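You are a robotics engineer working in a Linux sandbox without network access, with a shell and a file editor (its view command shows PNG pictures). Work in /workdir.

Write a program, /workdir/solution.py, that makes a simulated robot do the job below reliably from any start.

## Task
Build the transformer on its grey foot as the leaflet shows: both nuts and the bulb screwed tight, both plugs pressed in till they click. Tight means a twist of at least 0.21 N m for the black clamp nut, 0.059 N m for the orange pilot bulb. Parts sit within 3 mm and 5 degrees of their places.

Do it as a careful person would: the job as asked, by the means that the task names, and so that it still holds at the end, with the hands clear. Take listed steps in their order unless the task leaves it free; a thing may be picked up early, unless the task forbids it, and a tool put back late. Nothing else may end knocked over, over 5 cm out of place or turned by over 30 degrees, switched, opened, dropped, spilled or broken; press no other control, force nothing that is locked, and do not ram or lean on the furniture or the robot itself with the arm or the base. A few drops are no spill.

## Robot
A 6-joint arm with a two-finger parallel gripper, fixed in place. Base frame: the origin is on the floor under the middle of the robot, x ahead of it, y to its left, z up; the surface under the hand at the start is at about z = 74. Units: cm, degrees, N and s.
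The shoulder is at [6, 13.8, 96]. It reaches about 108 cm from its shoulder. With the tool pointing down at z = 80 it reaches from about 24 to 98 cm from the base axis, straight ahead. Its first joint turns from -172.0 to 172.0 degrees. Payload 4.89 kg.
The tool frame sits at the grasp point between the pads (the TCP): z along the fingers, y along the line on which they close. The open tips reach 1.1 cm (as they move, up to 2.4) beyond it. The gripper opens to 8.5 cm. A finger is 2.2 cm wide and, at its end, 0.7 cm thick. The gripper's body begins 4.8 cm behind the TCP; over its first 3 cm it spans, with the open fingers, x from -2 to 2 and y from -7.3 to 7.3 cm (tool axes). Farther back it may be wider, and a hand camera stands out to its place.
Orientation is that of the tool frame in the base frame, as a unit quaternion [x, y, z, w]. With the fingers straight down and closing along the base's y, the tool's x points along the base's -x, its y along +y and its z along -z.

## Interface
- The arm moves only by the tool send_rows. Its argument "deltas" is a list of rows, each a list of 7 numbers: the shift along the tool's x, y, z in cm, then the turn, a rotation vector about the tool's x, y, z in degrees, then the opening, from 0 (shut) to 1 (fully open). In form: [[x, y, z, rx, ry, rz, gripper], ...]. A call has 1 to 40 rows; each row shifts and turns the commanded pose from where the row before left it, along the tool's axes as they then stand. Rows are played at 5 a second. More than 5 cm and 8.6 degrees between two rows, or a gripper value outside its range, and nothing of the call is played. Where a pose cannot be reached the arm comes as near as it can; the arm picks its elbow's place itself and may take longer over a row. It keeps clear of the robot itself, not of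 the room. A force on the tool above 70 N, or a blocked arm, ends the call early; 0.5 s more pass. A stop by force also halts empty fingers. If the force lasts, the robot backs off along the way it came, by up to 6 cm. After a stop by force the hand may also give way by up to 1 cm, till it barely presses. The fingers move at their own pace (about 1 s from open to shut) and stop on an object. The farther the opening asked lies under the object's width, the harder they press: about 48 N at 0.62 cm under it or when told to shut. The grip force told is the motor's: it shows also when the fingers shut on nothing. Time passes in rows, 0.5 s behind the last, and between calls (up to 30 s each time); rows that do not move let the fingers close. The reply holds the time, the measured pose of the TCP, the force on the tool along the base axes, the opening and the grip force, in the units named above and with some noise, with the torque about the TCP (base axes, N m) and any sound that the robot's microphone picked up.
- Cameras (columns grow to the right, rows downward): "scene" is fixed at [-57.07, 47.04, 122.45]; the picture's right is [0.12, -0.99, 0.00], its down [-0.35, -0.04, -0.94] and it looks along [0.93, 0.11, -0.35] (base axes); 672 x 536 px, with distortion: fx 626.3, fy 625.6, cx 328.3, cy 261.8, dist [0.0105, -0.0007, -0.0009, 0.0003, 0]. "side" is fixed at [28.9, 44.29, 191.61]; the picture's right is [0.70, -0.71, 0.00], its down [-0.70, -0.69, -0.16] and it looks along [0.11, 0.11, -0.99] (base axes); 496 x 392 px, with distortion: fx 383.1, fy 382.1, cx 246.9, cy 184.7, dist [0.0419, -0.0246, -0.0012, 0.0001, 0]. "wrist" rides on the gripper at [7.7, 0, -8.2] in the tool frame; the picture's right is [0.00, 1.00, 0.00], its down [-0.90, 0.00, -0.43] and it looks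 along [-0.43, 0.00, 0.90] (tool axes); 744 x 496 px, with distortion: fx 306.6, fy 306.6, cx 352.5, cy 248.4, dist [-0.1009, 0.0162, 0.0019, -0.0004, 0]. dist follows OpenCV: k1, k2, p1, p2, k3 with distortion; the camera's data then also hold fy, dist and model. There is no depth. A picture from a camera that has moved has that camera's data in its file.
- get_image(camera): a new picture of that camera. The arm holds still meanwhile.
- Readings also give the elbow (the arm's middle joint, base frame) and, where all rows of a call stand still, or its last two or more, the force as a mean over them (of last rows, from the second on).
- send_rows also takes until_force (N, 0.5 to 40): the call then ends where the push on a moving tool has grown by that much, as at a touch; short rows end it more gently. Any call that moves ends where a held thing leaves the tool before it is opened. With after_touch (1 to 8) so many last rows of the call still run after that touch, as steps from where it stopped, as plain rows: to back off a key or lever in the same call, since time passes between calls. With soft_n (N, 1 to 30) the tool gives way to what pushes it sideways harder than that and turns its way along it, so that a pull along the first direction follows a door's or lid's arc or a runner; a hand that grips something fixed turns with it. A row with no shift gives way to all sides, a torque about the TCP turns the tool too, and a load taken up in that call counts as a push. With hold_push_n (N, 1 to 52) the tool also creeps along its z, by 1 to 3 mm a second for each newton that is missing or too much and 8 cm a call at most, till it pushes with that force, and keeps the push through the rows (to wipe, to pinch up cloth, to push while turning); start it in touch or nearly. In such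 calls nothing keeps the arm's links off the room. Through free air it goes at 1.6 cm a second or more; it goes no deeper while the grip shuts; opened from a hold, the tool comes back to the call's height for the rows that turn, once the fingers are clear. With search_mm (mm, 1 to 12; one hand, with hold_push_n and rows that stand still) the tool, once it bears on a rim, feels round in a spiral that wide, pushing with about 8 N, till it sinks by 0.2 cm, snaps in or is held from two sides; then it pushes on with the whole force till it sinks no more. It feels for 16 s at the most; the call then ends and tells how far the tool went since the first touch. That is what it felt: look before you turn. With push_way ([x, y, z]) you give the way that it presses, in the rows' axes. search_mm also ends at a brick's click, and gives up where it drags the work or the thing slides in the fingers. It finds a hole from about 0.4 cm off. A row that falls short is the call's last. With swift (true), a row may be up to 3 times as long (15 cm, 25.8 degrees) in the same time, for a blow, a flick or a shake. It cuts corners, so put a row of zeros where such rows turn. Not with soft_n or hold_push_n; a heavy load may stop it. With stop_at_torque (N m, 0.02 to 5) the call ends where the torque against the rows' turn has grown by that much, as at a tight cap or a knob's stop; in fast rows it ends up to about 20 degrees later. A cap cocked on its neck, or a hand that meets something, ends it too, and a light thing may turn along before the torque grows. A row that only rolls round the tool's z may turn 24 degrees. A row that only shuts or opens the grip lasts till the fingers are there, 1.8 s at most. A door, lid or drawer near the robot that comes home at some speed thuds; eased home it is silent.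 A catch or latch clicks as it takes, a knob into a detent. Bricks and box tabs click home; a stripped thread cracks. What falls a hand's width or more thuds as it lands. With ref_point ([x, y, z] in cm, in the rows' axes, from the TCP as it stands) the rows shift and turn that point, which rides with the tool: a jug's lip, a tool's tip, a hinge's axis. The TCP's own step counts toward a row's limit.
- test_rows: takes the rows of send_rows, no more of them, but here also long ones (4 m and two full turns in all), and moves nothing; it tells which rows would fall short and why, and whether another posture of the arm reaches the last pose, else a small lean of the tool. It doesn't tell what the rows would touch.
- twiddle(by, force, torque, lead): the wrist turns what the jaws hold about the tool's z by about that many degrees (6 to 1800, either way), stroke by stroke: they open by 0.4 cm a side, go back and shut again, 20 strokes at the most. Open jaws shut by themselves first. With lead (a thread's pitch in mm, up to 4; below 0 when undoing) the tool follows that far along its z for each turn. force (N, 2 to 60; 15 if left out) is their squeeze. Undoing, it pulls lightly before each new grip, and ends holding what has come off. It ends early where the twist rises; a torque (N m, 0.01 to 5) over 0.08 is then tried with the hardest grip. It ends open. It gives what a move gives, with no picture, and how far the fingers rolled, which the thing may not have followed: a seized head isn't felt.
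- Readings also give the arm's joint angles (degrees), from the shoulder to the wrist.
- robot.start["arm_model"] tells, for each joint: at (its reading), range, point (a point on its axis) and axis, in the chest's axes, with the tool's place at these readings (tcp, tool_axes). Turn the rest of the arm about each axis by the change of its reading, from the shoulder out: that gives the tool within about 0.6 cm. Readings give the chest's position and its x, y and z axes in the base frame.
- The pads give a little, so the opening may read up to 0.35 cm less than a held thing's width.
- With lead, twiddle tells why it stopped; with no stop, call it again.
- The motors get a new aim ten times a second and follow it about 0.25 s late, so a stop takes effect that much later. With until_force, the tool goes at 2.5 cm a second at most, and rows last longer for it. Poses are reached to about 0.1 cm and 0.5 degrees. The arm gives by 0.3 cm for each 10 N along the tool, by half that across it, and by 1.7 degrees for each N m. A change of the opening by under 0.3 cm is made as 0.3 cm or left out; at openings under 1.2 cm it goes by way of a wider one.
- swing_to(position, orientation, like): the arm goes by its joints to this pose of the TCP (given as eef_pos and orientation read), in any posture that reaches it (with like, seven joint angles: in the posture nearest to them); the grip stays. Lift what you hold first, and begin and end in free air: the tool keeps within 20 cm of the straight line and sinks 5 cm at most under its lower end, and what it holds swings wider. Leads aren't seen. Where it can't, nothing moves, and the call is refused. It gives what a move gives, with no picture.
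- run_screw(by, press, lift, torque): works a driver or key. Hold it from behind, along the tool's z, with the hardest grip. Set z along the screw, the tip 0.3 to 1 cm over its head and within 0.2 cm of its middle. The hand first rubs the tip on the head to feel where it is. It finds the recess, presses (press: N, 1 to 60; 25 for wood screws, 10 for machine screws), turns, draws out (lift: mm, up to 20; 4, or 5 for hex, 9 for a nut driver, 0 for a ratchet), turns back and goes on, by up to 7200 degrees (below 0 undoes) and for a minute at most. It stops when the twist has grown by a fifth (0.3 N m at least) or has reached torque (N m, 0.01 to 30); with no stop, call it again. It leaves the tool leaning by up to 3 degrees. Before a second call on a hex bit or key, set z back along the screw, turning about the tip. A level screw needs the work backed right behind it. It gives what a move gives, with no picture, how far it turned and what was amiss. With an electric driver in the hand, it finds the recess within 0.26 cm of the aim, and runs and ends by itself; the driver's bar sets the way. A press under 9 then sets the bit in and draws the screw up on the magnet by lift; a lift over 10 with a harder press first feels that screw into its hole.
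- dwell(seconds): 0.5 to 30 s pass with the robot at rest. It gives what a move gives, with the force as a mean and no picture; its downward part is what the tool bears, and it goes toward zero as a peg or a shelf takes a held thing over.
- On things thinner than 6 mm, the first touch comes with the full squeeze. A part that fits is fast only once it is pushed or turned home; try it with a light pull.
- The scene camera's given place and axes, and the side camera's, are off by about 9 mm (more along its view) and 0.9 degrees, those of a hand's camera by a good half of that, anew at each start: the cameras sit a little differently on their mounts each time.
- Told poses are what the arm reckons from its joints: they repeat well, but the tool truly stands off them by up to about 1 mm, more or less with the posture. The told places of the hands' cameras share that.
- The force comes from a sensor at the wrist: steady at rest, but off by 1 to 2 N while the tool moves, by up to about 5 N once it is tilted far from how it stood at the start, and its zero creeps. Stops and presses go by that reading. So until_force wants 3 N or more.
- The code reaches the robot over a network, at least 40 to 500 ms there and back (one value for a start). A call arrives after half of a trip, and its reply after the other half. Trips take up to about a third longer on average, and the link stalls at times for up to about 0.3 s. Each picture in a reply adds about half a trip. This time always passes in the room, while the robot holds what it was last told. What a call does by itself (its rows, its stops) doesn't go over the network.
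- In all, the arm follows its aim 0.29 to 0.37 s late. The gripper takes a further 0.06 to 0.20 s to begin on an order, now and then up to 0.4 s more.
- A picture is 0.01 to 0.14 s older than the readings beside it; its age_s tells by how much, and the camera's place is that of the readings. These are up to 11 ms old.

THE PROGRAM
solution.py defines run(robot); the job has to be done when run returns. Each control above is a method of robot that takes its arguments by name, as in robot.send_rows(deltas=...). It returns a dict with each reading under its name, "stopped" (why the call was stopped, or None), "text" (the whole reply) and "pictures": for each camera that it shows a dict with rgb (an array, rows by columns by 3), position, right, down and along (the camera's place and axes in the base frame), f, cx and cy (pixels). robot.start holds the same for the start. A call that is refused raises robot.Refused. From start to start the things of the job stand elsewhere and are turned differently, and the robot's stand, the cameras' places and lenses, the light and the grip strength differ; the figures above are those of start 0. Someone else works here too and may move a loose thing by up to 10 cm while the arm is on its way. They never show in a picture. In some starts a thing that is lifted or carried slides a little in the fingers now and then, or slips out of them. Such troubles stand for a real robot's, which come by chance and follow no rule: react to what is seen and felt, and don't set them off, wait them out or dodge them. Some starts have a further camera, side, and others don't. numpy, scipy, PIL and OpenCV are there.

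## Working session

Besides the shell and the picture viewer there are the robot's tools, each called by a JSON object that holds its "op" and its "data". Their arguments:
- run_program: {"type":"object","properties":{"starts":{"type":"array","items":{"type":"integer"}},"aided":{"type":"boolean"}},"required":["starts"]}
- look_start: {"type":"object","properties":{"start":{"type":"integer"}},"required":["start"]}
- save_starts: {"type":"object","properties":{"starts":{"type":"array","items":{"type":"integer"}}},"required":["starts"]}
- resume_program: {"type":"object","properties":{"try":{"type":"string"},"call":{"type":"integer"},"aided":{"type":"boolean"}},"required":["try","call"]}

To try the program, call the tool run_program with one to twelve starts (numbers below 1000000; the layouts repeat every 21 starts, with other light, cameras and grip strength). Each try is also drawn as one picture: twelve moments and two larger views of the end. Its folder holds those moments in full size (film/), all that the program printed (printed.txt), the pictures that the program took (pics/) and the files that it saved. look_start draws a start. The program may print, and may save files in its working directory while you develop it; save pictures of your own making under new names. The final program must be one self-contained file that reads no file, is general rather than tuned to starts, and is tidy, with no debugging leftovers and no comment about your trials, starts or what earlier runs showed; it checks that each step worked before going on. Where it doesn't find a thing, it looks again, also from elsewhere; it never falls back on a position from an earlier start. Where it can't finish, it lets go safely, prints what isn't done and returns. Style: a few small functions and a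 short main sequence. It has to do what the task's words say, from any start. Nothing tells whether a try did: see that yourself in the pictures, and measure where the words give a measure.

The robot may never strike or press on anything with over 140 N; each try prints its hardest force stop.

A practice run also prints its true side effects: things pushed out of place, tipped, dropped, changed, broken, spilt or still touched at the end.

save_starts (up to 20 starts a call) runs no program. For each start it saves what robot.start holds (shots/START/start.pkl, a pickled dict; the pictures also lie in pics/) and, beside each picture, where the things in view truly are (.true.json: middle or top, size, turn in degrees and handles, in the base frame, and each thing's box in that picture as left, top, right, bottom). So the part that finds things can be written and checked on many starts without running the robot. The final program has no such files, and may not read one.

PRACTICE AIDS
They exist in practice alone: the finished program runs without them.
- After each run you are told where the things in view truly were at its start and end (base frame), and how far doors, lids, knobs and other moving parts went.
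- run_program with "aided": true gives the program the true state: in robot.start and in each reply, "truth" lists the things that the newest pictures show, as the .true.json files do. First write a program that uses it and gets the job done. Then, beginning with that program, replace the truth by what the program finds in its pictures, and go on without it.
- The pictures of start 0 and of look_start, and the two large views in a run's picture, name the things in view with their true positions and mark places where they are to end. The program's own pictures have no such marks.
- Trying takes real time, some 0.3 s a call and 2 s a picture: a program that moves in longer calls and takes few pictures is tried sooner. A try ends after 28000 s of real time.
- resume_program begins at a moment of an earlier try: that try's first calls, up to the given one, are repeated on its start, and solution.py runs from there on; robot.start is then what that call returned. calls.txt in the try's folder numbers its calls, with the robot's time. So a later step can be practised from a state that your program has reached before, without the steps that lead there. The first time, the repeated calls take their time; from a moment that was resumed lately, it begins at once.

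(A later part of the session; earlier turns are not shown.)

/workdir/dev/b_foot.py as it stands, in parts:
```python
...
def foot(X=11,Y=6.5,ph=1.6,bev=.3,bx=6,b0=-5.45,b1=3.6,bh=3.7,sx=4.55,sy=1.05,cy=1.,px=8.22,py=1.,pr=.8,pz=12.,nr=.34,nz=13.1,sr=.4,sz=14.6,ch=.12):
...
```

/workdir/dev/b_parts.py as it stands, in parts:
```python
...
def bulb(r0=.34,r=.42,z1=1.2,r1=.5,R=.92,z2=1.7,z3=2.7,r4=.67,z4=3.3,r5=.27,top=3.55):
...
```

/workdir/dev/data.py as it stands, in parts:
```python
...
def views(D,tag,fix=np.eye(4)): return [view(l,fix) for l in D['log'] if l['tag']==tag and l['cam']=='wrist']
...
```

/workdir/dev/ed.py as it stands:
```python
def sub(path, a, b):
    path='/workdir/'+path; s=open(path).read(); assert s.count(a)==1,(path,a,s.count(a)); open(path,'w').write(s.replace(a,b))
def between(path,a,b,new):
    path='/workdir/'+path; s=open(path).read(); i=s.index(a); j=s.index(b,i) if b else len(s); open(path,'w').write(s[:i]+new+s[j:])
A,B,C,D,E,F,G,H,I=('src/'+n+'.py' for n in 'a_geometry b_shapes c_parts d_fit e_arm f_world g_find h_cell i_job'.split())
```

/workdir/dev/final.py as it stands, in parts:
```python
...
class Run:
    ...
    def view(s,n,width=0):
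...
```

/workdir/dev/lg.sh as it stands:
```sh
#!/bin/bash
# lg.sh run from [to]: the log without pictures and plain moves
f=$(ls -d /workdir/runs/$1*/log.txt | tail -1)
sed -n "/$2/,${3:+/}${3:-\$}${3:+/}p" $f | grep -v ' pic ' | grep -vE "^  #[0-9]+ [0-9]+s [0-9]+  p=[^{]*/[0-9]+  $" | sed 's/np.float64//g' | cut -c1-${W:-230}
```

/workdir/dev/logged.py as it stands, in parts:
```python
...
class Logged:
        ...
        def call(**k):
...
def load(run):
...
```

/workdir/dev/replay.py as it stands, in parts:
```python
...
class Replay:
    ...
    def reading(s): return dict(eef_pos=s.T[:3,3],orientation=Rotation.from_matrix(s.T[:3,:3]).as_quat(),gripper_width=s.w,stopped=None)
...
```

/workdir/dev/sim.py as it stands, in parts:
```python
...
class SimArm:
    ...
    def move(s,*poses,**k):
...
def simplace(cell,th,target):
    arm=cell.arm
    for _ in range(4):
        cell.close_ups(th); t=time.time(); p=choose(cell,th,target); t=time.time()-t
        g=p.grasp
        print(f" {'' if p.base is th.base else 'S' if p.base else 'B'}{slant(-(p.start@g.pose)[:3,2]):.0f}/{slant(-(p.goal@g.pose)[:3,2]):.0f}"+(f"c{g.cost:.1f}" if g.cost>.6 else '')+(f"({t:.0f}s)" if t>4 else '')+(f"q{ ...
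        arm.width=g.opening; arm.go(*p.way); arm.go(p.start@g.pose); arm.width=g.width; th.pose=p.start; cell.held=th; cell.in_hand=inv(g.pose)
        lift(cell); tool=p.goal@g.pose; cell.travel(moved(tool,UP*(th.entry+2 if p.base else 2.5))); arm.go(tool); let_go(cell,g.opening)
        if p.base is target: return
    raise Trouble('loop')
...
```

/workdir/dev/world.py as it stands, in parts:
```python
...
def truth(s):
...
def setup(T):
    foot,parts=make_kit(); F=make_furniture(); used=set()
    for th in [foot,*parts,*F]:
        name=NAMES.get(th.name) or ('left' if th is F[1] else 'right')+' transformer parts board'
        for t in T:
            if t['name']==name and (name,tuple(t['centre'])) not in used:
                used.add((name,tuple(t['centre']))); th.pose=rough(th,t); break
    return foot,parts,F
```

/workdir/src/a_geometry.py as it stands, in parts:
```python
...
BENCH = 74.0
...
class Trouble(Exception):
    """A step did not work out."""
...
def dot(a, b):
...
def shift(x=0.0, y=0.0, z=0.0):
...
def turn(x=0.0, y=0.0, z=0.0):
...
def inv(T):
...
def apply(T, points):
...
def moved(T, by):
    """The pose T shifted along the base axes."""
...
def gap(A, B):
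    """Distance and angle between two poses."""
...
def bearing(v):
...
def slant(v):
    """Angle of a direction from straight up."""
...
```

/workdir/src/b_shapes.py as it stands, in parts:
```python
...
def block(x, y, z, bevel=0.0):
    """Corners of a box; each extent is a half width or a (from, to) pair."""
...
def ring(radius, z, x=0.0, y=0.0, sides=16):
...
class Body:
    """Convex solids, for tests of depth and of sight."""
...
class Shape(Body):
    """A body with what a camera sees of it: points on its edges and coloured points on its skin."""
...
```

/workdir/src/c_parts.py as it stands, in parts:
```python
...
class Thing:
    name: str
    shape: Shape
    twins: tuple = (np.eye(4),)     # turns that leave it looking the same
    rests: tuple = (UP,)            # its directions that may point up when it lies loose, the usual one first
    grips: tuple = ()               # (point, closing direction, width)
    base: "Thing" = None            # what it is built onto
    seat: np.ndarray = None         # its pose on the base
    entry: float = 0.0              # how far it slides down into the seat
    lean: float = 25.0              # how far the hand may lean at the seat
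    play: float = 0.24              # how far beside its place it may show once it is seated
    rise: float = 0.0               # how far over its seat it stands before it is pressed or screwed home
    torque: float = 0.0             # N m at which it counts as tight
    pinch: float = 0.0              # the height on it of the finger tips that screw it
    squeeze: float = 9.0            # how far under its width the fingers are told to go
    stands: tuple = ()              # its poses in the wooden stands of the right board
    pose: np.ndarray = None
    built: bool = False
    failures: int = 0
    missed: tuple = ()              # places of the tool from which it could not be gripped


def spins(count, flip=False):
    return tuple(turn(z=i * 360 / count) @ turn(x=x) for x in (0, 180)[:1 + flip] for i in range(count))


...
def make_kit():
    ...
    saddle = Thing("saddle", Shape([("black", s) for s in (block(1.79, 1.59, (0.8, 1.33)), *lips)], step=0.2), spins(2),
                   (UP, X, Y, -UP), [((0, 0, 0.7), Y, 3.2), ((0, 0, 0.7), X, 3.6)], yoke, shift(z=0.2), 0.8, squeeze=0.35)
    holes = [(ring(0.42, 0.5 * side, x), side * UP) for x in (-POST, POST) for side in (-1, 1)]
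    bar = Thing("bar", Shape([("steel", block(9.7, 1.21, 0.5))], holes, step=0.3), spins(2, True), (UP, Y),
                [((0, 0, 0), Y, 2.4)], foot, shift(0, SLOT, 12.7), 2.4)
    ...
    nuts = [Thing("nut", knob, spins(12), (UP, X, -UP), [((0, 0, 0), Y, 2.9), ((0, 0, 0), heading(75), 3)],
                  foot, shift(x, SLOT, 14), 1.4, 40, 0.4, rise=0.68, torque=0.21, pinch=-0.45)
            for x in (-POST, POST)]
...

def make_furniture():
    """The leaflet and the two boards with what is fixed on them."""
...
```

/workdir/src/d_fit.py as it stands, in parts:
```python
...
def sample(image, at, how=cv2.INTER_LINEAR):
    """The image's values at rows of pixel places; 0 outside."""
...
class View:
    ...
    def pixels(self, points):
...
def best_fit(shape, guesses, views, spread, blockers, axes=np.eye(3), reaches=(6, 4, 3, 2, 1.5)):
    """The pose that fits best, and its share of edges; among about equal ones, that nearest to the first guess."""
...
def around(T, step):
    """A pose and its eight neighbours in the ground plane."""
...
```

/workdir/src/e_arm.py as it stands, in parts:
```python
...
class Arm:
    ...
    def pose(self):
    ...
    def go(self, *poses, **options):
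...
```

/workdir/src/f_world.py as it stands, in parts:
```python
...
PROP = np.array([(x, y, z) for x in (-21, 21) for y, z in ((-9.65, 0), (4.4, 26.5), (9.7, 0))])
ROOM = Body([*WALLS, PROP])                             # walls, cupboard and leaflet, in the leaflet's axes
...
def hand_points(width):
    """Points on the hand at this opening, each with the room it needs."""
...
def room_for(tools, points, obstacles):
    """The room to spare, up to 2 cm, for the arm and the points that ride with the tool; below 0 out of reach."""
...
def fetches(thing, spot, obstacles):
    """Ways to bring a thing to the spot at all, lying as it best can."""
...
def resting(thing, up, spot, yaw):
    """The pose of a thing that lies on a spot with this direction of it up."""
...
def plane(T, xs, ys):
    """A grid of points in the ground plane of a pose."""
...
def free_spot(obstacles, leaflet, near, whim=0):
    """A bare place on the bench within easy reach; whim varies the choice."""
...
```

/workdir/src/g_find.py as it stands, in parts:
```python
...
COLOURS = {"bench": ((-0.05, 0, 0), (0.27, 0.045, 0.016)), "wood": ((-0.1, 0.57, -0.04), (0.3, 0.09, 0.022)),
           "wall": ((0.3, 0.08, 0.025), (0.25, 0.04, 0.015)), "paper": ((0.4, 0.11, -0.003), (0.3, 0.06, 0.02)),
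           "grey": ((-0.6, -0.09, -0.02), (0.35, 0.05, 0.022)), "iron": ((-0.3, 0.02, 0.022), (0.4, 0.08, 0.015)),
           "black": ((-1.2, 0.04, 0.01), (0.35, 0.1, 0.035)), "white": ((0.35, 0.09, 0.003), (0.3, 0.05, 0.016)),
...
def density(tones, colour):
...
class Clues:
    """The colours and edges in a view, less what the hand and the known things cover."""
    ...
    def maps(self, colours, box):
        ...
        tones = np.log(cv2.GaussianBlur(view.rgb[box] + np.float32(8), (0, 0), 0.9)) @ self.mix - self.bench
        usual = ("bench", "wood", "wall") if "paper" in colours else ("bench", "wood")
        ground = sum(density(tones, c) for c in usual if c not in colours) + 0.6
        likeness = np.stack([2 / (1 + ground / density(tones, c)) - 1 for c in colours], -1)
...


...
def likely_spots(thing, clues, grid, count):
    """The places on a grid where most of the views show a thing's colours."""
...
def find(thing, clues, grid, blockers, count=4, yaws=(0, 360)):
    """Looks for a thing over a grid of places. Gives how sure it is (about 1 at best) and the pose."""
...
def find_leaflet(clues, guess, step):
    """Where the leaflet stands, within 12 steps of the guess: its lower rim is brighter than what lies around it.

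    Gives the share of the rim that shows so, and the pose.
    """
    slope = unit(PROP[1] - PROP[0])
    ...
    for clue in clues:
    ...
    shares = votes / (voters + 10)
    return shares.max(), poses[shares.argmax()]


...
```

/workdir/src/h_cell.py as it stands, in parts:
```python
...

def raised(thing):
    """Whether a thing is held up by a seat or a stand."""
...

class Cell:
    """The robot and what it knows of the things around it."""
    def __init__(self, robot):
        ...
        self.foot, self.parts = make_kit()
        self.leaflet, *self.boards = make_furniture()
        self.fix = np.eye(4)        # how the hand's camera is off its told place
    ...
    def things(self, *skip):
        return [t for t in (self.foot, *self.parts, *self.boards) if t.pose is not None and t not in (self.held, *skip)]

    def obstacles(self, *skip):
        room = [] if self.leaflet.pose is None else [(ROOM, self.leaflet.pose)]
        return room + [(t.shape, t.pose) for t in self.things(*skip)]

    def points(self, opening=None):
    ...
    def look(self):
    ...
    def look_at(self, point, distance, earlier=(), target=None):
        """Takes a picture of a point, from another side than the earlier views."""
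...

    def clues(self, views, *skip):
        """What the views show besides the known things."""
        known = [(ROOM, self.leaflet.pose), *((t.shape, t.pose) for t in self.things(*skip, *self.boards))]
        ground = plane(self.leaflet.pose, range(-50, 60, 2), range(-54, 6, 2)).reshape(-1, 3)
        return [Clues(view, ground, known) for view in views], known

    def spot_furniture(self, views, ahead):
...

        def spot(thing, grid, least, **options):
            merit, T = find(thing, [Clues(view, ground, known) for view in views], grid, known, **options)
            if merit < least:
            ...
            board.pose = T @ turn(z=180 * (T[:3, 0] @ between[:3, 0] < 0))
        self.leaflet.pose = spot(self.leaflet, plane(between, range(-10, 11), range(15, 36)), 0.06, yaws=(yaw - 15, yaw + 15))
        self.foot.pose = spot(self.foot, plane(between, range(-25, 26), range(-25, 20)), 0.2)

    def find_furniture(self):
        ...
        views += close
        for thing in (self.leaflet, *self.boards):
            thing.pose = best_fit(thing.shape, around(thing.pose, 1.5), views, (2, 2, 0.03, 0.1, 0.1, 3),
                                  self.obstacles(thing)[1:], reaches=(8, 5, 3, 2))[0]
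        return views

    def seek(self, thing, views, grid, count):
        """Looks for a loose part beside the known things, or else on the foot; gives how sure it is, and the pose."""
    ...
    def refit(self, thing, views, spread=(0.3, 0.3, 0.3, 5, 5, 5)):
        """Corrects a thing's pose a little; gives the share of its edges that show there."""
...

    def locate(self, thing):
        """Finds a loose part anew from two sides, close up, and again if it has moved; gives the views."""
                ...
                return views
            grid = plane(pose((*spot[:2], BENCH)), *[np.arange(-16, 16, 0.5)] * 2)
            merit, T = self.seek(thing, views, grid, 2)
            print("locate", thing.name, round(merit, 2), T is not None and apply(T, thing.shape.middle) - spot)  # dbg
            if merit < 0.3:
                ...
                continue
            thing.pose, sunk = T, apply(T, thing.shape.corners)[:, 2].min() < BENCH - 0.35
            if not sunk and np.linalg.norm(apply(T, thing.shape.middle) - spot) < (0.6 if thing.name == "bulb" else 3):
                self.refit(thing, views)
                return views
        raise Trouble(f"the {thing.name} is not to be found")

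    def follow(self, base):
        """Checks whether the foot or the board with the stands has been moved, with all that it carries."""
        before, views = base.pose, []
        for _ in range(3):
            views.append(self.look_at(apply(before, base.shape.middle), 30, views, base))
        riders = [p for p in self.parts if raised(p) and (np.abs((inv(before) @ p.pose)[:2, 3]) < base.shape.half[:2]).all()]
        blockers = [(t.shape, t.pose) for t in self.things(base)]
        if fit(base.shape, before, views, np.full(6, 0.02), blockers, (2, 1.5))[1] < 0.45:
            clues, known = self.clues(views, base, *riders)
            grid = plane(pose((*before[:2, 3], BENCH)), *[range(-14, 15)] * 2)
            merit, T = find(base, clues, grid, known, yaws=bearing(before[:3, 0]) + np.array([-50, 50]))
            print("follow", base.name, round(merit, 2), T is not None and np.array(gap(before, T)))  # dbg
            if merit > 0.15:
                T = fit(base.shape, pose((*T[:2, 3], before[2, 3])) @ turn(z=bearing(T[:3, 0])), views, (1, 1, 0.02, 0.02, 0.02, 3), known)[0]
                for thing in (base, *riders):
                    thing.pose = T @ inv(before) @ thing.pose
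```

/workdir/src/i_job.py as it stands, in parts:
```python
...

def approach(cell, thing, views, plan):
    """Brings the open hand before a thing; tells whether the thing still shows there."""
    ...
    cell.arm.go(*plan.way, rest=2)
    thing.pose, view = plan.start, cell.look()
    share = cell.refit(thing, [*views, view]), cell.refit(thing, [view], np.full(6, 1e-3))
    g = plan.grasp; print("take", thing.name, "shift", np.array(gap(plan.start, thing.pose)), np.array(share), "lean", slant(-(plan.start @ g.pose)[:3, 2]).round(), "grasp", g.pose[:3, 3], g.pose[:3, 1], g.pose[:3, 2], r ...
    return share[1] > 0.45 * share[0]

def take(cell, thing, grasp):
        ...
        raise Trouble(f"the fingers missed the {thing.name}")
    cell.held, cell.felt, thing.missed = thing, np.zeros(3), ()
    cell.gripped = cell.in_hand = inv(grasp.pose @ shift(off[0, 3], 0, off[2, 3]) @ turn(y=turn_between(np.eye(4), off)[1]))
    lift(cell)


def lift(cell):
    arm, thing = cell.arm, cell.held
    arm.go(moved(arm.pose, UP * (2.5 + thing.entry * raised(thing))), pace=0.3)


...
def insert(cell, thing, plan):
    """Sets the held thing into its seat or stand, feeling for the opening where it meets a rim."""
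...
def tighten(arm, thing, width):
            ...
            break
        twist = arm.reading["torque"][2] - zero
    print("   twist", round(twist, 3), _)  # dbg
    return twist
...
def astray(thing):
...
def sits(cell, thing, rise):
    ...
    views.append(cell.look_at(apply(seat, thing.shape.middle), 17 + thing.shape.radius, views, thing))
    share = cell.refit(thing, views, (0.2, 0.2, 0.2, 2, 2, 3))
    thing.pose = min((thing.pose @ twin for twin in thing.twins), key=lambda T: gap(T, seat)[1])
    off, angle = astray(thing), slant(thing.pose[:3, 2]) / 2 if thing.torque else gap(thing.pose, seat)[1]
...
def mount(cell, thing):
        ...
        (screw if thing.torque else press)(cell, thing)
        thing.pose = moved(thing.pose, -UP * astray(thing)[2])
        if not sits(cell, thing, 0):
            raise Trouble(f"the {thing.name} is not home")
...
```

```bash
cd /workdir/dev && python - <<'E'
from ed import *
between(C,'def make_furniture():',None,'''def make_boards():
    """The left and the right board with what is fixed on them."""
    plank = block(12.5, 16, (0, 0.9))
    rests = [block((x - 0.3, x + 0.3), (10, 14), (0.9, 1.7)) for x in (-5.4, 5.4)]
    stands = [block((x - w, x + w), (y - 1.1, y + 1.1), (0.9, top)) for (x, y), w, top in zip(STANDS, (2, 2, 1.1), (2.5, 2.5, 2))]
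    holes = [ring(0.26, 2.5, x + side, y, sides=10) for x, y in STANDS[:2] for side in (-0.95, 0.95)] + [ring(0.5, 2, *STANDS[2])]
    return [Thing("board", Shape([("wood", s) for s in (plank, *rests)], step=0.6)),
            Thing("board", Shape([("wood", s) for s in (plank, *stands)], [(hole, UP) for hole in holes], step=0.4))]
''')
sub(H,"self.leaflet, *self.boards = make_furniture()",'self.leaflet, self.boards = Thing("leaflet", ROOM), make_boards()')
sub(G,'''           "wall": ((0.3, 0.08, 0.025), (0.25, 0.04, 0.015)), "paper": ((0.4, 0.11, -0.003), (0.3, 0.06, 0.02)),
''','')
sub(G,'''        usual = ("bench", "wood", "wall") if "paper" in colours else ("bench", "wood")
        ground = sum(density(tones, c) for c in usual if c not in colours) + 0.6''','''        ground = sum(density(tones, c) for c in ("bench", "wood") if c not in colours) + 0.6''')
sub(H,'''        def spot(thing, grid, least, **options):
            merit, T = find(thing, [Clues(view, ground, known) for view in views], grid, known, **options)''','''        def spot(thing, grid, least):
            merit, T = find(thing, [Clues(view, ground, known) for view in views], grid, known)''')
sub(H,'''        self.leaflet.pose = spot(self.leaflet, plane(between, range(-10, 11), range(15, 36)), 0.06, yaws=(yaw - 15, yaw + 15))
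''','''        self.leaflet.pose = find_leaflet([Clues(view, ground, ()) for view in views], between @ shift(y=27), 1)
        known.append((Body([PROP]), self.leaflet.pose))
''')
sub(H,'''        for thing in (self.leaflet, *self.boards):
            thing.pose = best_fit(thing.shape, around(thing.pose, 1.5), views, (2, 2, 0.03, 0.1, 0.1, 3),
                                  self.obstacles(thing)[1:], reaches=(8, 5, 3, 2))[0]
''','''        for step in (1, 0.25):
            self.leaflet.pose = find_leaflet([Clues(view, self.ground(), ()) for view in views], self.leaflet.pose, step)
        for board in self.boards:
            board.pose = best_fit(board.shape, around(board.pose, 1.5), views, (2, 2, 0.03, 0.1, 0.1, 3),
                                  self.obstacles(board)[1:], reaches=(8, 5, 3, 2))[0]
''')
sub(H,'''    def clues(self, views, *skip):
        """What the views show besides the known things."""
        known = [(ROOM, self.leaflet.pose), *((t.shape, t.pose) for t in self.things(*skip, *self.boards))]
        ground = plane(self.leaflet.pose, range(-50, 60, 2), range(-54, 6, 2)).reshape(-1, 3)
        return [Clues(view, ground, known) for view in views], known
''','''    def ground(self):
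        return plane(self.leaflet.pose, range(-50, 60, 2), range(-54, 6, 2)).reshape(-1, 3)

    def clues(self, views, *skip):
        """What the views show besides the known things."""
        known = self.obstacles(*skip, *self.boards)
        return [Clues(view, self.ground(), known) for view in views], known
''')
sub(H,'''        return [t for t in (self.foot, *self.parts, *self.boards) if t.pose is not None and t not in (self.held, *skip)]

    def obstacles(self, *skip):
        room = [] if self.leaflet.pose is None else [(ROOM, self.leaflet.pose)]
        return room + [(t.shape, t.pose) for t in self.things(*skip)]
''','''        return [t for t in (self.foot, *self.parts, *self.boards) if t.pose is not None and t not in (self.held, *skip)]

    def obstacles(self, *skip):
        """Shapes with their poses, the room's first."""
        return [(t.shape, t.pose) for t in (self.leaflet, *self.things(*skip)) if t.pose is not None]
''')
sub(G,'''    """Where the leaflet stands, within 12 steps of the guess: its lower rim is brighter than what lies around it.

    Gives the share of the rim that shows so, and the pose.
    """''','''    """Where the leaflet stands, within 12 steps of the guess: its lower rim is brighter than what lies around it."""''')
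sub(G,'''    return shares.max(), poses[shares.argmax()]
''','''    if shares.max() < 0.4:
        raise Trouble("the leaflet is not to be seen")
    return poses[shares.argmax()]
''')
E
sed -i 's/make_furniture()/[Thing("leaflet",ROOM),*make_boards()]/' world.py; grep -n make_furniture *.py | head
for r in 008_start11 030_start32; do grep -h -E '^found|locate bulb|^!' ../runs/$r/log.txt | cut -c1-400 | head -12; done; python - <<'E'
import sys; sys.path.insert(0,'/workdir/dev')
from world import *
print([(t['name'],t['centre'],t['yaw']) for t in truth(11) if 'bulb' in t['name'] or 'right' in t['name']])
E
```

```text
! TROUBLE -45 -45 no place to look from
found foot [35.9 57.4 81.4]; core [ 6.9 45.1 78.9]; blue coil [-9.7 39.2 77.3]; red coil [63.5 63.8 77.6]; yoke [26.6 37.  75.1]; saddle [16.3 53.9 75.3]; bar [ 2.7 69.4 76.3]; nut [73.5 60.7 75.8]; nut [81.8 48.5 75.8]; plug [78.1 46.6 76.1]; holder [69.9 50.9 76. ]; bulb None; leaflet [39.7 80.8 87.4]; board [ 2.5 57.3 74.9]; board [68.7 58.4 75.3];
locate bulb 0.5 [ 3.58 -1.4   1.02]
locate bulb 0.67 [ 2.26 -0.01 -0.96]
locate bulb 0.55 [ 0.43 -0.72  0.58]
locate bulb 0.46 [ 1.26 -0.5   0.91]
locate bulb 0.51 [ 2.61  0.15 -1.67]
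locate bulb 0.49 [ 0.03 -0.76  0.95]
locate bulb 0.64 [ 2.39  0.28 -1.  ]
locate bulb 0.4 [-0.07 -0.9   0.96]
! Trouble: the bulb is not to be found.
locate bulb 0.4 [ 1.03 -1.47 -0.07]
locate bulb 0.44 [ 0.05  0.12 -0.21]
[('white bulb holder', [69.9, 50.9, 75.8], -151.0), ('orange pilot bulb', [74.2, 78.2, 74.9], 77.0)]
```

```bash
cd /workdir/dev && cat > t.py <<'E'
from leaf import *
# track the bulb (orange blob on the plane z=74.9) through the pictures of start 32
D=load('030_start32'); S=D['states'][32]; cell=Cell(Fake)
for t,(p,b) in zip((cell.foot,*cell.parts,cell.leaflet,*cell.boards),S['poses']): t.pose=p
b=cell.parts[-1]; print('board',cell.boards[1].pose[:3,3],bearing(cell.boards[1].pose[:3,0]))
grid=plane(shift(0,0,BENCH),np.arange(66,110,.2),np.arange(62,96,.2))
for l in D['log']:
    if l['cam']!='wrist' or l['n']>110: continue
    v=view(l,S['fix']); b.pose=None
    c=cell.clues([v],b)[0]
    if sample(c[0].open,v.pixels(grid)).mean()<.1: continue
    s=likely_spots(b,c,grid,1)
    if len(s):
        at=v.pixels(s)[0]; 
        print(l['n'],round(l['r']['clock']),s[0],v.rgb[int(np.clip(at[1],0,535)),int(np.clip(at[0],0,823))])
E
OMP_NUM_THREADS=1 python t.py
```

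```text
board [68.68 58.44 74.01] 11.93945009138917
0 0 [74.2  77.6  75.34] [157  98  42]
4 8 [75.4  77.4  75.34] [174 108  38]
6 10 [75.6  77.   75.34] [149  91  35]
8 17 [80.   62.   75.34] [118 106  93]
14 28 [79.2  65.2  75.34] [135 108 101]
24 46 [81.4  79.   75.34] [175 112  47]
26 49 [81.6  79.6  75.34] [123  80  43]
28 52 [82.4  78.4  75.34] [143  89  32]
30 54 [82.6  78.2  75.34] [164 109  58]
40 98 [72.2  63.6  75.34] [130  96  69]
42 101 [69.2  64.6  75.34] [122  97  72]
44 104 [89.6  76.6  75.34] [149  93  34]
46 107 [89.8  76.4  75.34] [149  96  44]
50 131 [93.4  76.   75.34] [170 106  38]
52 139 [94.6  75.8  75.34] [167 104  36]
54 142 [95.   75.6  75.34] [144  87  29]
56 147 [95.6  75.2  75.34] [167 105  40]
58 151 [96.2  75.2  75.34] [158  98  39]
60 155 [96.8  75.   75.34] [152  93  32]
62 160 [97.6  74.8  75.34] [151  95  35]
64 168 [98.6  74.8  75.34] [149  93  34]
66 170 [99.   74.8  75.34] [149  93  32]
68 178 [100.    74.4   75.34] [166 105  38]
70 180 [100.4   74.2   75.34] [146  93  34]
72 187 [101.2   74.2   75.34] [150  94  34]
74 189 [101.4   74.2   75.34] [148  92  32]
76 195 [102.2   73.6   75.34] [133  83  33]
78 198 [102.4   73.4   75.34] [126  77  30]
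80 202 [101.8   71.8   75.34] [116  71  27]
86 212 [77.2  76.   75.34] [135 117  95]
88 215 [66.   62.   75.34] [105  82  61]
92 221 [66.6  62.   75.34] [94 77 61]
94 225 [66.8  62.   75.34] [94 68 51]
96 228 [66.8  62.   75.34] [76 57 39]
98 232 [101.6   71.8   75.34] [57 51 48]
100 236 [102.6   71.6   75.34] [121  74  26]
102 238 [102.6   71.6   75.34] [130  82  32]
104 243 [101.8   71.8   75.34] [81 57 34]
```

```bash
cd /workdir/dev && cat > t.py <<'E'
from leaf import *
import i_job
D=load('030_start32'); S=D['states'][32]; cell=Cell(Fake)
for t,(p,b) in zip((cell.foot,*cell.parts,cell.leaflet,*cell.boards),S['poses']): t.pose=p
cell.leaflet.pose=shift(38,83.1,74)
b=cell.parts[-1]
for x in (75,78,81,84,87,90):
    b.pose=resting(b,X,np.array([x,78.2-(x-74.2)*.16,74]),77+180)
    ob=cell.obstacles(b); spot=free_spot(ob,cell.leaflet.pose,b.pose[:3,3])
    t=time.time(); r=next(fetches(b,spot,ob),None)
    print(x,b.pose[:3,2],r and (slant(-(r[1]@r[0].pose)[:3,2]).round(),(r[1]@r[0].pose)[:3,1],r[0].width,r[0].opening,round(r[0].cost,1)),round(time.time()-t,1))
E
OMP_NUM_THREADS=1 python t.py; grep -E '^  #([0-9]|1[0-9]|2[0-9]|3[0-3]) [0-9]+s' ../runs/031_start80/log.txt | cut -c1-50
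```

```text
75 [0.22 0.97 0.  ] (np.float64(45.0), array([-0.97,  0.22, -0.  ]), 1.8, 3.4000000000000004, np.float64(1.5)) 1.8
78 [0.22 0.97 0.  ] (np.float64(45.0), array([ 0.97, -0.22,  0.13]), 1.8, 2.4, np.float64(3.5)) 8.2
81 [0.22 0.97 0.  ] None 4.8
84 [0.22 0.97 0.  ] None 5.0
87 [0.22 0.97 0.  ] None 4.9
90 [0.22 0.97 0.  ] None 4.9
  #1 5s 15  p=-0.34 51.60 104.02 F=1.2 1.5 -0.0 M=
  #3 8s 8  p=24.60 48.56 103.89 F=2.0 0.8 0.1 M=-0
  #5 12s 8  p=45.22 34.12 103.90 F=1.8 0.7 0.1 M=-
  #7 20s 10  p=34.16 56.41 98.04 F=0.3 0.0 -0.7 M=
  #9 24s 10  p=39.12 64.03 96.82 F=-0.4 -0.8 -0.7 
  #11 28s 13  p=22.97 56.56 94.78 F=2.0 0.9 0.8 M=
  #13 34s 16  p=36.31 51.32 87.49 F=1.7 2.3 0.4 M=
  #15 40s 19  p=33.92 59.22 90.47 F=0.7 0.3 -0.8 M
  #17 46s 8  p=23.81 36.95 100.57 F=0.0 -0.7 -0.8 
  #19 50s 10  p=-7.82 42.94 99.92 F=-0.4 -0.8 -1.0
  #21 53s 8  p=-3.11 67.11 100.40 F=0.5 0.9 -0.5 M
  #23 57s 8  p=23.49 66.66 100.35 F=0.9 -0.1 -0.7 
  #25 60s 9  p=52.11 66.89 100.30 F=0.8 -0.2 -0.4 
  #27 64s 8  p=74.66 63.07 98.90 F=2.2 1.1 0.5 M=-
  #29 67s 8  p=81.55 37.39 100.44 F=0.1 -0.5 -0.6 
  #31 71s 8  p=56.30 40.94 100.04 F=-0.8 -0.8 -1.1
  #33 104s 9  p=58.50 66.77 85.35 F=0.5 0.6 -0.8 M
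```

```bash
cd /workdir && bash dev/lg.sh 031_start55 '== nut 220' 'twist' | cut -c1-150; grep -B6 -A4 'stopped.*70 N\|above 70\|more than 70' runs/031_start63/log.txt | cut -c1-200 | head -30; grep -B8 -A3 thud runs/031_start31/log.txt | cut -c1-150 | head -20
```

```text
== nut 220 t=529
locate nut 0.94 [-0.04 -0.04  0.07]
take nut shift [0.02 0.87] [0.82 0.79] lean 0.0 grasp [-0.    0.    1.65] [0. 1. 0.] [ 0.  0. -1.] 4.5 foot
  #229 485s 3 until_force=8 p=75.03 41.93 76.63 F=0.7 -0.2 -0.1 M=0.00 0.05 0.00 w=4.52/0  
   held [0.   0.01 0.01] [0.01 0.04 0.  ] 0.84
      base [ 0.02 -0.01 -0.  ] [ 0.03  0.01 -0.09] 0.7
   held [-0. -0. -0.] [-0.01 -0.01 -0.  ] 0.84
      base [0.01 0.01 0.  ] [ 0.    0.02 -0.14] 0.64
  #237 497s 8 until_force=7 p=65.22 51.59 90.59 F=0.8 0.0 0.5 M=-0.01 0.07 0.03 w=3.0/47 stopped in row 6: touch 
down to 0.18
sits nut [0.   0.01 0.92] [-0.11  0.91 -0.14] 0.84
! Trouble: the nut does not sit in its place.
  #245 509s 3 until_force=25 p=66.11 50.60 103.47 F=0.7 0.2 -0.4 M=-0.02 0.07 -0.01 w=3.68/0  
  #246 511s 2 until_force=10 p=66.11 50.60 103.46 F=0.5 0.0 -0.4 M=0.02 0.05 -0.01 w=3.68/0  
sits nut [ 0.05 -0.    0.81] [-0.16  0.52  0.33] 0.79
  #260 533s 3 until_force=8 p=65.16 51.52 90.62 F=0.6 -0.5 0.4 M=0.05 0.07 0.02 w=4.08/0  
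  #261 600s twiddle by=1080 force=20 torque=0.28350000000000003 lead=1.2 p=65.20 51.54 90.34 F=0.1 -0.3 0.1 M=0.05 0.06 0.02 w=4.48/0  {'fingers rolle
  #262 663s twiddle by=1080 force=20 torque=0.28350000000000003 lead=1.2 p=65.17 51.54 90.07 F=0.2 0.0 -0.1 M=0.01 0.04 0.01 w=4.48/0  {'fingers rolle
  #263 698s twiddle by=1080 force=20 torque=0.28350000000000003 lead=1.2 p=65.11 51.51 90.03 F=0.5 -0.1 0.3 M=0.02 0.03 0.01 w=4.48/0 the twist at the
sits plug [ 0.21 -0.13  0.6 ] [0.68 0.58 0.54] 0.87
  #376 987s 2  p=39.29 54.24 89.47 F=-0.4 0.9 -0.3 M=-0.11 -0.04 0.00 w=0.0/30  
  #377 989s 6  p=37.38 57.03 88.42 F=0.3 -0.2 -0.2 M=0.06 0.01 0.04 w=0.0/30  
  #378 pic 132 plug
  #379 990s 3  p=37.39 57.03 86.54 F=0.4 -0.2 -0.3 M=0.07 0.02 0.02 w=0.0/30  
  #380 992s 6 until_force=5 p=37.44 57.06 84.34 F=0.0 -0.6 0.5 M=0.13 -0.02 0.05 w=0.0/30 stopped in row 6: touch 
  #381 994s 18  p=37.47 57.06 83.80 F=0.0 -0.1 1.4 M=0.08 -0.02 0.03 w=0.0/31 stopped in row 8: the force on the tool passed its limit at 70 N (the readings are from after the stop) {'heard': 'snap'}
  #382 996s 6  p=37.39 57.03 89.39 F=0.2 -0.4 -0.6 M=0.07 0.03 0.02 w=0.0/30  
  #383 pic 133 plug
  #384 1000s 14  p=37.93 56.45 89.96 F=0.1 -0.1 -0.2 M=0.03 0.01 0.04 w=0.0/30  
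  #385 pic 134 plug
   held [ 0.   -0.01  0.01] [ 0.01  0.22 -0.03] 0.63
      base [-0.01  0.01 -0.  ] [-0.   -0.    0.13] 0.92
  #235 469s 3  p=64.06 -7.10 89.11 F=-0.2 -0.2 -0.4 M=0.05 -0.07 0.02 w=3.13/12  
  #236 pic 92 saddle
   slid? 0.61 0.7
   held [ 0. -0.  0.] [-0.   -0.02 -0.01] 0.61
      base [0.01 0.01 0.  ] [-0.   -0.   -0.15] 0.89
  #237 471s 3  p=64.05 -7.09 88.70 F=-0.3 -0.4 -0.4 M=0.07 -0.04 -0.02 w=3.13/12  
  #238 473s 9 until_force=7 p=64.07 -7.12 87.52 F=-0.2 0.1 0.7 M=-0.03 -0.06 -0.02 w=3.2/17 stopped in row 9: touch {'heard': 'thud'}
down to 0.01
  #239 475s 2  p=64.07 -7.12 87.52 F=-0.3 0.0 0.1 M=-0.03 -0.04 -0.02 w=4.05/0  
  #240 476s 5  p=63.93 -6.89 92.50 F=-0.6 -0.3 -0.3 M=0.06 -0.11 -0.03 w=4.05/0  
```

```bash
cd /workdir/dev && python - <<'E'
from ed import *
sub(C,"rise=0.68, torque=0.21","rise=0.76, torque=0.21")
sub(C,'''    pose: np.ndarray = None
''','''    pose: np.ndarray = None
    rolls: bool = False
''')
sub(H,'''def raised(thing):''','''def middle(thing):
    return apply(thing.pose, thing.shape.middle)


def covers(base, point):
    """Whether a point lies over the foot or a board."""
    return (np.abs(apply(inv(base.pose), point)[:2]) < base.shape.half[:2]).all()


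def near(spot, reach, step=0.5):
    """A grid on the bench around a spot."""
    return plane(pose((*spot[:2], BENCH)), *[np.arange(-reach, reach, step)] * 2)


def raised(thing):''')
sub(H,'''            grid = plane(pose((*spot[:2], BENCH)), *[np.arange(-16, 16, 0.5)] * 2)
            merit, T = self.seek(thing, views, grid, 2)
''','''            merit, T = self.seek(thing, views, near(spot, 16), 2)
''')
sub(H,'''            thing.pose, sunk = T, apply(T, thing.shape.corners)[:, 2].min() < BENCH - 0.35
            if not sunk and np.linalg.norm(apply(T, thing.shape.middle) - spot) < (0.6 if thing.name == "bulb" else 3):
''','''            thing.pose, sunk = T, apply(T, thing.shape.corners)[:, 2].min() < BENCH - 0.35
            if thing.name == "bulb" and self.watch(thing, views[-1], 20):
                return views
            if not sunk and np.linalg.norm(middle(thing) - spot) < 3:
''')
sub(H,'''    def locate(self, thing):''','''    def glimpse(self, bulb, view):
        """The pose of the bulb by one view alone, taken to lie flat on a board or on the bench; None if it does not show so."""
        merit, T = self.seek(bulb, [view], near(middle(bulb), 8), 1)
        if merit < 0.25 or slant(T[:3, 2]) < 45:
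            return None
        sight, radius = apply(T, bulb.shape.middle) - view.eye, bulb.shape.half[0]
        high, low = (view.eye + sight * (BENCH + floor + radius - view.eye[2]) / sight[2] - radius * UP for floor in (0.9, 0))
        T = resting(bulb, X, high if any(covers(board, high) for board in self.boards) else low, bearing(-T[:3, 2]))
        return fit(bulb.shape, T, [view], (0.3, 0.3, 0.01, 0.01, 0.01, 5), self.obstacles(bulb)[1:])[0]

    def watch(self, bulb, view, lead):
        """Tells by a second view from the same place whether the bulb rolls; if so, takes it to be where it is so many seconds on."""
        since, first = self.arm.reading["clock"], self.glimpse(bulb, view)
        if first is not None:
            seconds = self.arm.call("dwell", seconds=3)["clock"] - since
            second = self.glimpse(bulb, self.look())
        way = np.zeros(3) if first is None or second is None else (second - first)[:3] @ (*bulb.shape.middle, 1) * (1, 1, 0)
        print("watch", first is not None and (round(seconds, 1), apply(first, bulb.shape.middle)), way)  # dbg
        bulb.rolls = np.linalg.norm(way) > 0.15
        if bulb.rolls:
            bulb.pose = moved(second, way * lead / seconds)
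        return bulb.rolls

    def locate(self, thing):''')
sub(H,'''        riders = [p for p in self.parts if raised(p) and (np.abs((inv(before) @ p.pose)[:2, 3]) < base.shape.half[:2]).all()]
''','''        riders = [part for part in self.parts if raised(part) and covers(base, middle(part))]
''')
sub(H,'''            grid = plane(pose((*before[:2, 3], BENCH)), *[range(-14, 15)] * 2)
            merit, T = find(base, clues, grid, known,''','''            merit, T = find(base, clues, near(before[:3, 3], 14, 1), known,''')
sub(I,'''    thing.pose, view = plan.start, cell.look()
    share =''','''    thing.pose, view = plan.start, cell.look()
    if thing.rolls:
        return aim_ahead(cell, thing, view, plan)
    share =''')
sub(I,'''def approach(cell, thing, views, plan):''','''def aim_ahead(cell, bulb, view, plan):
    """Moves the plan to where the rolling bulb will be when the fingers get there; tells whether it holds there."""
    if not cell.watch(bulb, view, 5) or bulb.pose[:3, 2] @ plan.start[:3, 2] < 0.97:
        return False
    bulb.pose = moved(plan.start, middle(bulb) - apply(plan.start, bulb.shape.middle))
    print("take rolling", np.array(gap(plan.start, bulb.pose)), "lean", slant(-(plan.start @ plan.grasp.pose)[:3, 2]).round(), plan.grasp.opening, plan.base and plan.base.name)  # dbg
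    return room_for(np.array([bulb.pose @ plan.grasp.pose]), hand_points(plan.grasp.opening), cell.obstacles(bulb))[0] > -0.2


def approach(cell, thing, views, plan):''')
sub(I,'''    cell.held, cell.felt, thing.missed = thing, np.zeros(3), ()
''','''    cell.held, cell.felt, thing.missed, thing.rolls = thing, np.zeros(3), (), False
''')
sub(I,'''    lift(cell)


def lift(cell):
    arm, thing = cell.arm, cell.held
    arm.go(moved(arm.pose, UP * (2.5 + thing.entry * raised(thing))), pace=0.3)
''','''    if not arm.move(moved(arm.pose, UP * (2.5 + thing.entry * raised(thing))), pace=0.3, until_force=14):
        cell.held = None
        raise Trouble(f"the {thing.name} does not come along")
''')
sub(I,'''        twist = arm.reading["torque"][2] - zero
''','''        twist = max(twist, arm.reading["torque"][2] - zero)
''')
sub(I,'''    share = cell.refit(thing, views, (0.2, 0.2, 0.2, 2, 2, 3))
    thing.pose = min(''','''    guesses, fits = [thing.pose, *(moved(thing.pose, height * UP - astray(thing)) for height in {0, thing.rise})], []
    for thing.pose in guesses:
        fits.append((cell.refit(thing, views, (0.2, 0.2, 0.2, 2, 2, 3)), thing.pose))
    print("   fits", [round(f[0], 2) for f in fits])  # dbg
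    share, thing.pose = max(fits, key=lambda found: found[0])
    thing.pose = min(''')
sub(I,'''        thing.pose = moved(thing.pose, -UP * astray(thing)[2])
''','')
E
cd ../src; grep -n "apply(thing.pose, thing.shape.middle)\|middle\b" h_cell.py i_job.py f_world.py | grep -v "shape.middle)" | cut -c1-170; grep -n "near\b" *.py | cut -c1-150
```

```text
h_cell.py:8:def middle(thing):
h_cell.py:184:        merit, T = self.seek(bulb, [view], near(middle(bulb), 8), 1)
h_cell.py:198:        way = np.zeros(3) if first is None or second is None else (second - first)[:3] @ (*bulb.shape.middle, 1) * (1, 1, 0)
h_cell.py:224:            if not sunk and np.linalg.norm(middle(thing) - spot) < 3:
h_cell.py:234:        riders = [part for part in self.parts if raised(part) and covers(base, middle(part))]
i_job.py:85:        wide = best_fit(thing.shape, [tool @ middle @ slide @ inv(middle) @ cell.gripped for slide in slides], [view], spread, blockers, tool[:3, :3])
i_job.py:283:    (middle, closing, width), link = thing.grips[0], thing
i_job.py:286:    tool = stand_over(cell, thing, middle[2] - 0.2, width + 1.4, (90, 270) if closing[0] else (0, 180))
f_world.py:40:        near = (np.abs(local - body.middle) < body.half + 2 + needs[..., None]).all(-1)
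f_world.py:154:            return 0.5 * hidden(middle, nearing[-1], obstacles)
f_world.py:155:        return 1.5 * hidden(middle + lift - 2 * UP, moved(tool, lift - 2 * UP), obstacles)
f_world.py:196:    return moved(T, spot - np.r_[middle[:2], lowest])
f_world.py:205:    return middle @ turn(*np.degrees(np.cross(up, UP))) @ inv(middle) @ thing.pose
d_fit.py:50:        near, far = corners[depth <= 0], corners[depth > 0]
d_fit.py:52:            cuts = far[:, None] + (near - far[:, None]) * (depth[depth > 0, None] / np.subtract.outer(depth[depth > 0], depth[depth <= 0])
f_world.py:40:        near = (np.abs(local - body.middle) < body.half + 2 + needs[..., None]).all(-1)
f_world.py:41:        if near.any():
f_world.py:42:            spare[near] = np.minimum(spare[near], body.distance(local[near]) - needs[near])
f_world.py:213:def free_spot(obstacles, leaflet, near, whim=0):
f_world.py:220:    return spots[np.argmax(room - strain - np.linalg.norm(spots - near, axis=1) / 25)]
f_world.py:224:    """Tool poses from which the hand's camera sees a point; near ones with a fresh line of sight come first."""
g_find.py:65:    """Rates many poses of a shape at once, all near one spot."""
g_find.py:131:    """The rating and the pose of the best match for a thing near a spot, turned within a range of yaws."""
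h_cell.py:17:def near(spot, reach, step=0.5):
h_cell.py:184:        merit, T = self.seek(bulb, [view], near(middle(bulb), 8), 1)
h_cell.py:216:            merit, T = self.seek(thing, views, near(spot, 16), 2)
h_cell.py:238:            merit, T = find(base, clues, near(before[:3, 3], 14, 1), known, yaws=bearing(before[:3, 0]) + np.array([-50, 50]))
```

```bash
cd /workdir/dev && python - <<'E'
from ed import *
import re
sub(H,'''def middle(thing):
    return apply(thing.pose, thing.shape.middle)


''','')
sub(C,'''could not be gripped
''','''could not be gripped

    @property
    def middle(self):
        return apply(self.pose, self.shape.middle)
''')
for f in (F,G,H,I):
    p='/workdir/'+f; s=open(p).read()
    s=re.sub(r'(?<![.\w])middle\((\w+)\)',r'\1.middle',s)
    s=re.sub(r'apply\((\w+)\.pose, \1\.shape\.middle\)',r'\1.middle',s)
    if f==H: s=re.sub(r'(?<![.\w])near\(','patch(',s)
    open(p,'w').write(s)
sub(I,"pace=0.3, until_force=14)","pace=0.3, until_force=16)")
E
sed -i 's/lift(cell); tool=/arm.go(moved(arm.pose,UP*(2.5+th.entry*raised(th)))); tool=/' sim.py
cat > t.py <<'E'
from leaf import *
import i_job
# glimpse on logged pictures of a rolling bulb, and follow() on start 80
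for run,rng in (('031_start63',(42,72)),('031_start31',(50,70)),('031_start80',(39,70))):
    D=load(run); cell=Cell(Fake); b=cell.parts[-1]; out=[]
    for l in D['log']:
        if l['cam']!='wrist' or not rng[0]<=l['n']<=rng[1]: continue
        for t,(p,_) in zip((cell.foot,*cell.parts,cell.leaflet,*cell.boards),l['state']['poses']): t.pose=p
        t=time.time(); T=cell.glimpse(b,view(l,l['state']['fix']))
        out.append(f"{l['r']['clock']:.0f}s "+('None' if T is None else f"{apply(T,b.shape.middle)} {bearing(T[:3,2]):.0f}"))
    print(run,'%.1fs'%(time.time()-t),*out,sep=' | ')
E
OMP_NUM_THREADS=1 python t.py
```

```text
031_start63 | 0.3s | 114s [66.7  23.48 75.79] 97 | 117s [66.64 23.76 75.79] 97 | 121s [66.61 24.49 75.79] 100 | 123s [66.55 24.78 75.79] 101 | 127s [66.48 25.38 75.79] 98 | 129s [66.41 25.67 75.79] 97 | 134s [66.35 26.43 75.79] 99 | 136s [66.31 26.76 75.79] 101 | 140s [66.25 27.33 75.79] 99 | 142s [66.2  27.64 75.79] 99 | 147s [66.12 28.41 75.79] 98 | 149s [66.09 28.71 75.79] 98 | 154s [65.99 29.33 75.79] 97 | 156s [65.97 29.63 75.79] 98 | 160s [65.9  30.34 75.79] 98
031_start31 | 0.3s | 142s [ 44.44 -18.29  74.89] -121 | 145s [ 44.21 -18.61  74.89] -122 | 148s [ 44.   -18.99  74.89] -121 | 151s [ 43.74 -19.28  74.89] -121 | 154s [ 43.58 -19.68  74.89] -121 | 159s [ 43.22 -20.31  74.89] -122 | 161s [ 43.06 -20.58  74.89] -124 | 165s [ 42.77 -21.04  74.89] -121 | 167s [ 42.61 -21.29  74.89] -121 | 172s [ 42.24 -21.96  74.89] -124
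031_start80 | 0.3s | 124s [61.41 60.69 75.79] 133 | 127s [61.02 61.09 75.79] 131 | 133s [60.57 61.67 75.79] 133 | 136s [60.22 62.05 75.79] 130 | 141s [59.73 62.56 75.79] 132 | 144s [59.46 62.92 75.79] 132 | 150s [58.95 63.5  75.79] 130 | 153s [58.69 63.85 75.79] 130 | 158s [58.21 64.4  75.79] 136 | 162s [57.9  64.77 75.79] 135 | 167s [57.38 65.33 75.79] 131 | 170s [57.07 65.43 75.79] 131 | 176s [57.1  65.38 75.79] 132 | 179s [57.11 65.41 75.79] 133 | 184s [57.09 65.45 75.79] 131 | 196s [57.11 65.42 75.79] 132
```

```bash
cd /workdir/dev && python - <<'E'
from ed import *
for f in (C,H,I):
    p='/workdir/'+f; s=open(p).read()
    s=s.replace('.rolls','.moving').replace('    rolls: bool','    moving: bool').replace('whether the bulb rolls','whether the bulb moves').replace('the rolling bulb','the moving bulb')
    open(p,'w').write(s)
sub(I,"cell.watch(bulb, view, 5)","cell.watch(bulb, view, 6)")
E
cat > t.py <<'E'
from leaf import *
import i_job
D=load('030_start32'); S=D['states'][32]; cell=Cell(Fake)
for t,(p,b) in zip((cell.foot,*cell.parts,cell.leaflet,*cell.boards),S['poses']): t.pose=p
cell.leaflet.pose=shift(38,83.1,74)
b=cell.parts[-1]
for l in D['log']:
    if l['cam']=='wrist' and l['n'] in (4,6,24,26,28,30,44,46,50):
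        b.pose=shift(74.2+.15*l['r']['clock'],78,74.9); T=cell.glimpse(b,view(l,S['fix'])); print(l['n'],l['r']['clock'],T is not None and (apply(T,b.shape.middle),bearing(T[:3,2]).round()))
for x in (75,78,80,82,84,87):
    b.pose=resting(b,X,np.array([x,78.2-(x-74.2)*.16,74]),-12+180)
    ob=cell.obstacles(b); spot=free_spot(ob,cell.leaflet.pose,b.pose[:3,3])
    t=time.time(); r=next(fetches(b,spot,ob),None)
    print(x,b.pose[:3,2],r and (slant(-(r[1]@r[0].pose)[:3,2]).round(),(r[1]@r[0].pose)[:3,1],r[0].width,r[0].opening,round(r[0].cost,1)),round(time.time()-t,1))
E
OMP_NUM_THREADS=1 python t.py
```

```text
4 7.5 (array([75.03, 77.96, 74.89]), np.float64(3.0))
6 10.1 (array([75.14, 77.69, 74.89]), np.float64(-8.0))
24 46.0 (array([81.08, 79.26, 74.89]), np.float64(-2.0))
26 49.0 (array([82.08, 78.85, 74.89]), np.float64(-22.0))
28 51.5 (array([81.93, 78.96, 74.89]), np.float64(-17.0))
30 54.2 (array([82.12, 79.01, 74.89]), np.float64(-19.0))
44 104.0 (array([89.25, 77.25, 74.89]), np.float64(-16.0))
46 106.7 (array([89.45, 77.31, 74.89]), np.float64(-19.0))
50 131.1 (array([93.04, 76.32, 74.89]), np.float64(-14.0))
75 [ 0.98 -0.21  0.  ] (np.float64(45.0), array([ 0.98, -0.21,  0.  ]), 3.55, 5.15, np.float64(1.7)) 2.2
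78 [ 0.98 -0.21  0.  ] None 10.4
80 [ 0.98 -0.21  0.  ] None 5.1
82 [ 0.98 -0.21  0.  ] None 5.2
84 [ 0.98 -0.21  0.  ] None 5.2
87 [ 0.98 -0.21  0.  ] None 5.4
```

```bash
cd /workdir/dev && python - <<'E'
from ed import *
between(H,'''    def follow(self, base):''',None,'''    def follow(self, base):
        """Checks whether the foot or the board with the stands has been moved, with all that it carries."""
        before, views = base.pose, []
        for _ in range(4):
            views.append(self.look_at(base.middle, 28, views, base))
        riders = [base, *(part for part in self.parts if raised(part) and covers(base, part.middle))]

        def shown(T):
            for thing, seat in zip(riders, seats):
                thing.pose = T @ seat
            return fit(base.shape, T, views, (0.5, 0.5, 0.02, 0.02, 0.02, 2), self.obstacles(base)[1:])[:2]

        seats = [inv(before) @ thing.pose for thing in riders]
        T, share = shown(before)
        print("follow", base.name, round(share, 2), np.array(gap(before, T)))  # dbg
        if share < 0.55:
            clues, known = self.clues(views, *riders)
            rough = find(base, clues, patch(base.middle, 14, 1), known, yaws=bearing(before[:3, 0]) + np.array([-50, 50]))[1]
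            starts = [before] if rough is None else [before, pose((*rough[:2, 3], before[2, 3])) @ turn(z=bearing(rough[:3, 0]))]
            T, share = max((shown(guess) for start in starts for guess in around(start, 0.8)), key=lambda found: found[1])
            print("follow wide", round(share, 2), np.array(gap(before, T)))  # dbg
        shown(T if share > 0.5 and np.dot(gap(before, T), (1, 0.1)) > 0.2 else before)
''')
E
cat > t.py <<'E'
from leaf import *
import i_job
for run,lo,hi in (('031_start80',346,362),('031_start55',246,259),('031_start31',430,500)):
  D=load(run); cell=Cell(Fake)
  L=[l for l in D['log'] if l['cam']=='wrist' and lo<l['n']<hi]
  print([l['n'] for l in L])
  if run=='031_start31': continue
  for t,(p,_) in zip((cell.foot,*cell.parts,cell.leaflet,*cell.boards),L[0]['state']['poses']): t.pose=p
  it=iter([view(l,l['state']['fix']) for l in L[:3]+L[:1]]); cell.look_at=lambda *a:next(it)
  t=time.time(); cell.follow(cell.foot); print(cell.foot.middle,bearing(cell.foot.pose[:3,0]),time.time()-t)
E
OMP_NUM_THREADS=1 python t.py
```

```text
[348, 350, 352, 354, 356, 358, 360]
follow foot 0.31 [0.24 1.07]
follow wide 0.52 [1.45 1.59]
[33.05 56.99 81.37] 98.01948450687047 5.365099906921387
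[248, 250, 252, 253, 255, 258]
follow foot 0.81 [0.01 0.11]
[59.55 45.52 81.39] -126.20997466933265 0.19555020332336426
[431, 433, 435, 437, 439, 441, 443, 445, 447, 453, 455, 457, 459, 461, 463, 465, 467, 469, 471, 473, 475, 477, 479, 485, 487, 489, 491, 493, 495, 497, 499]
```

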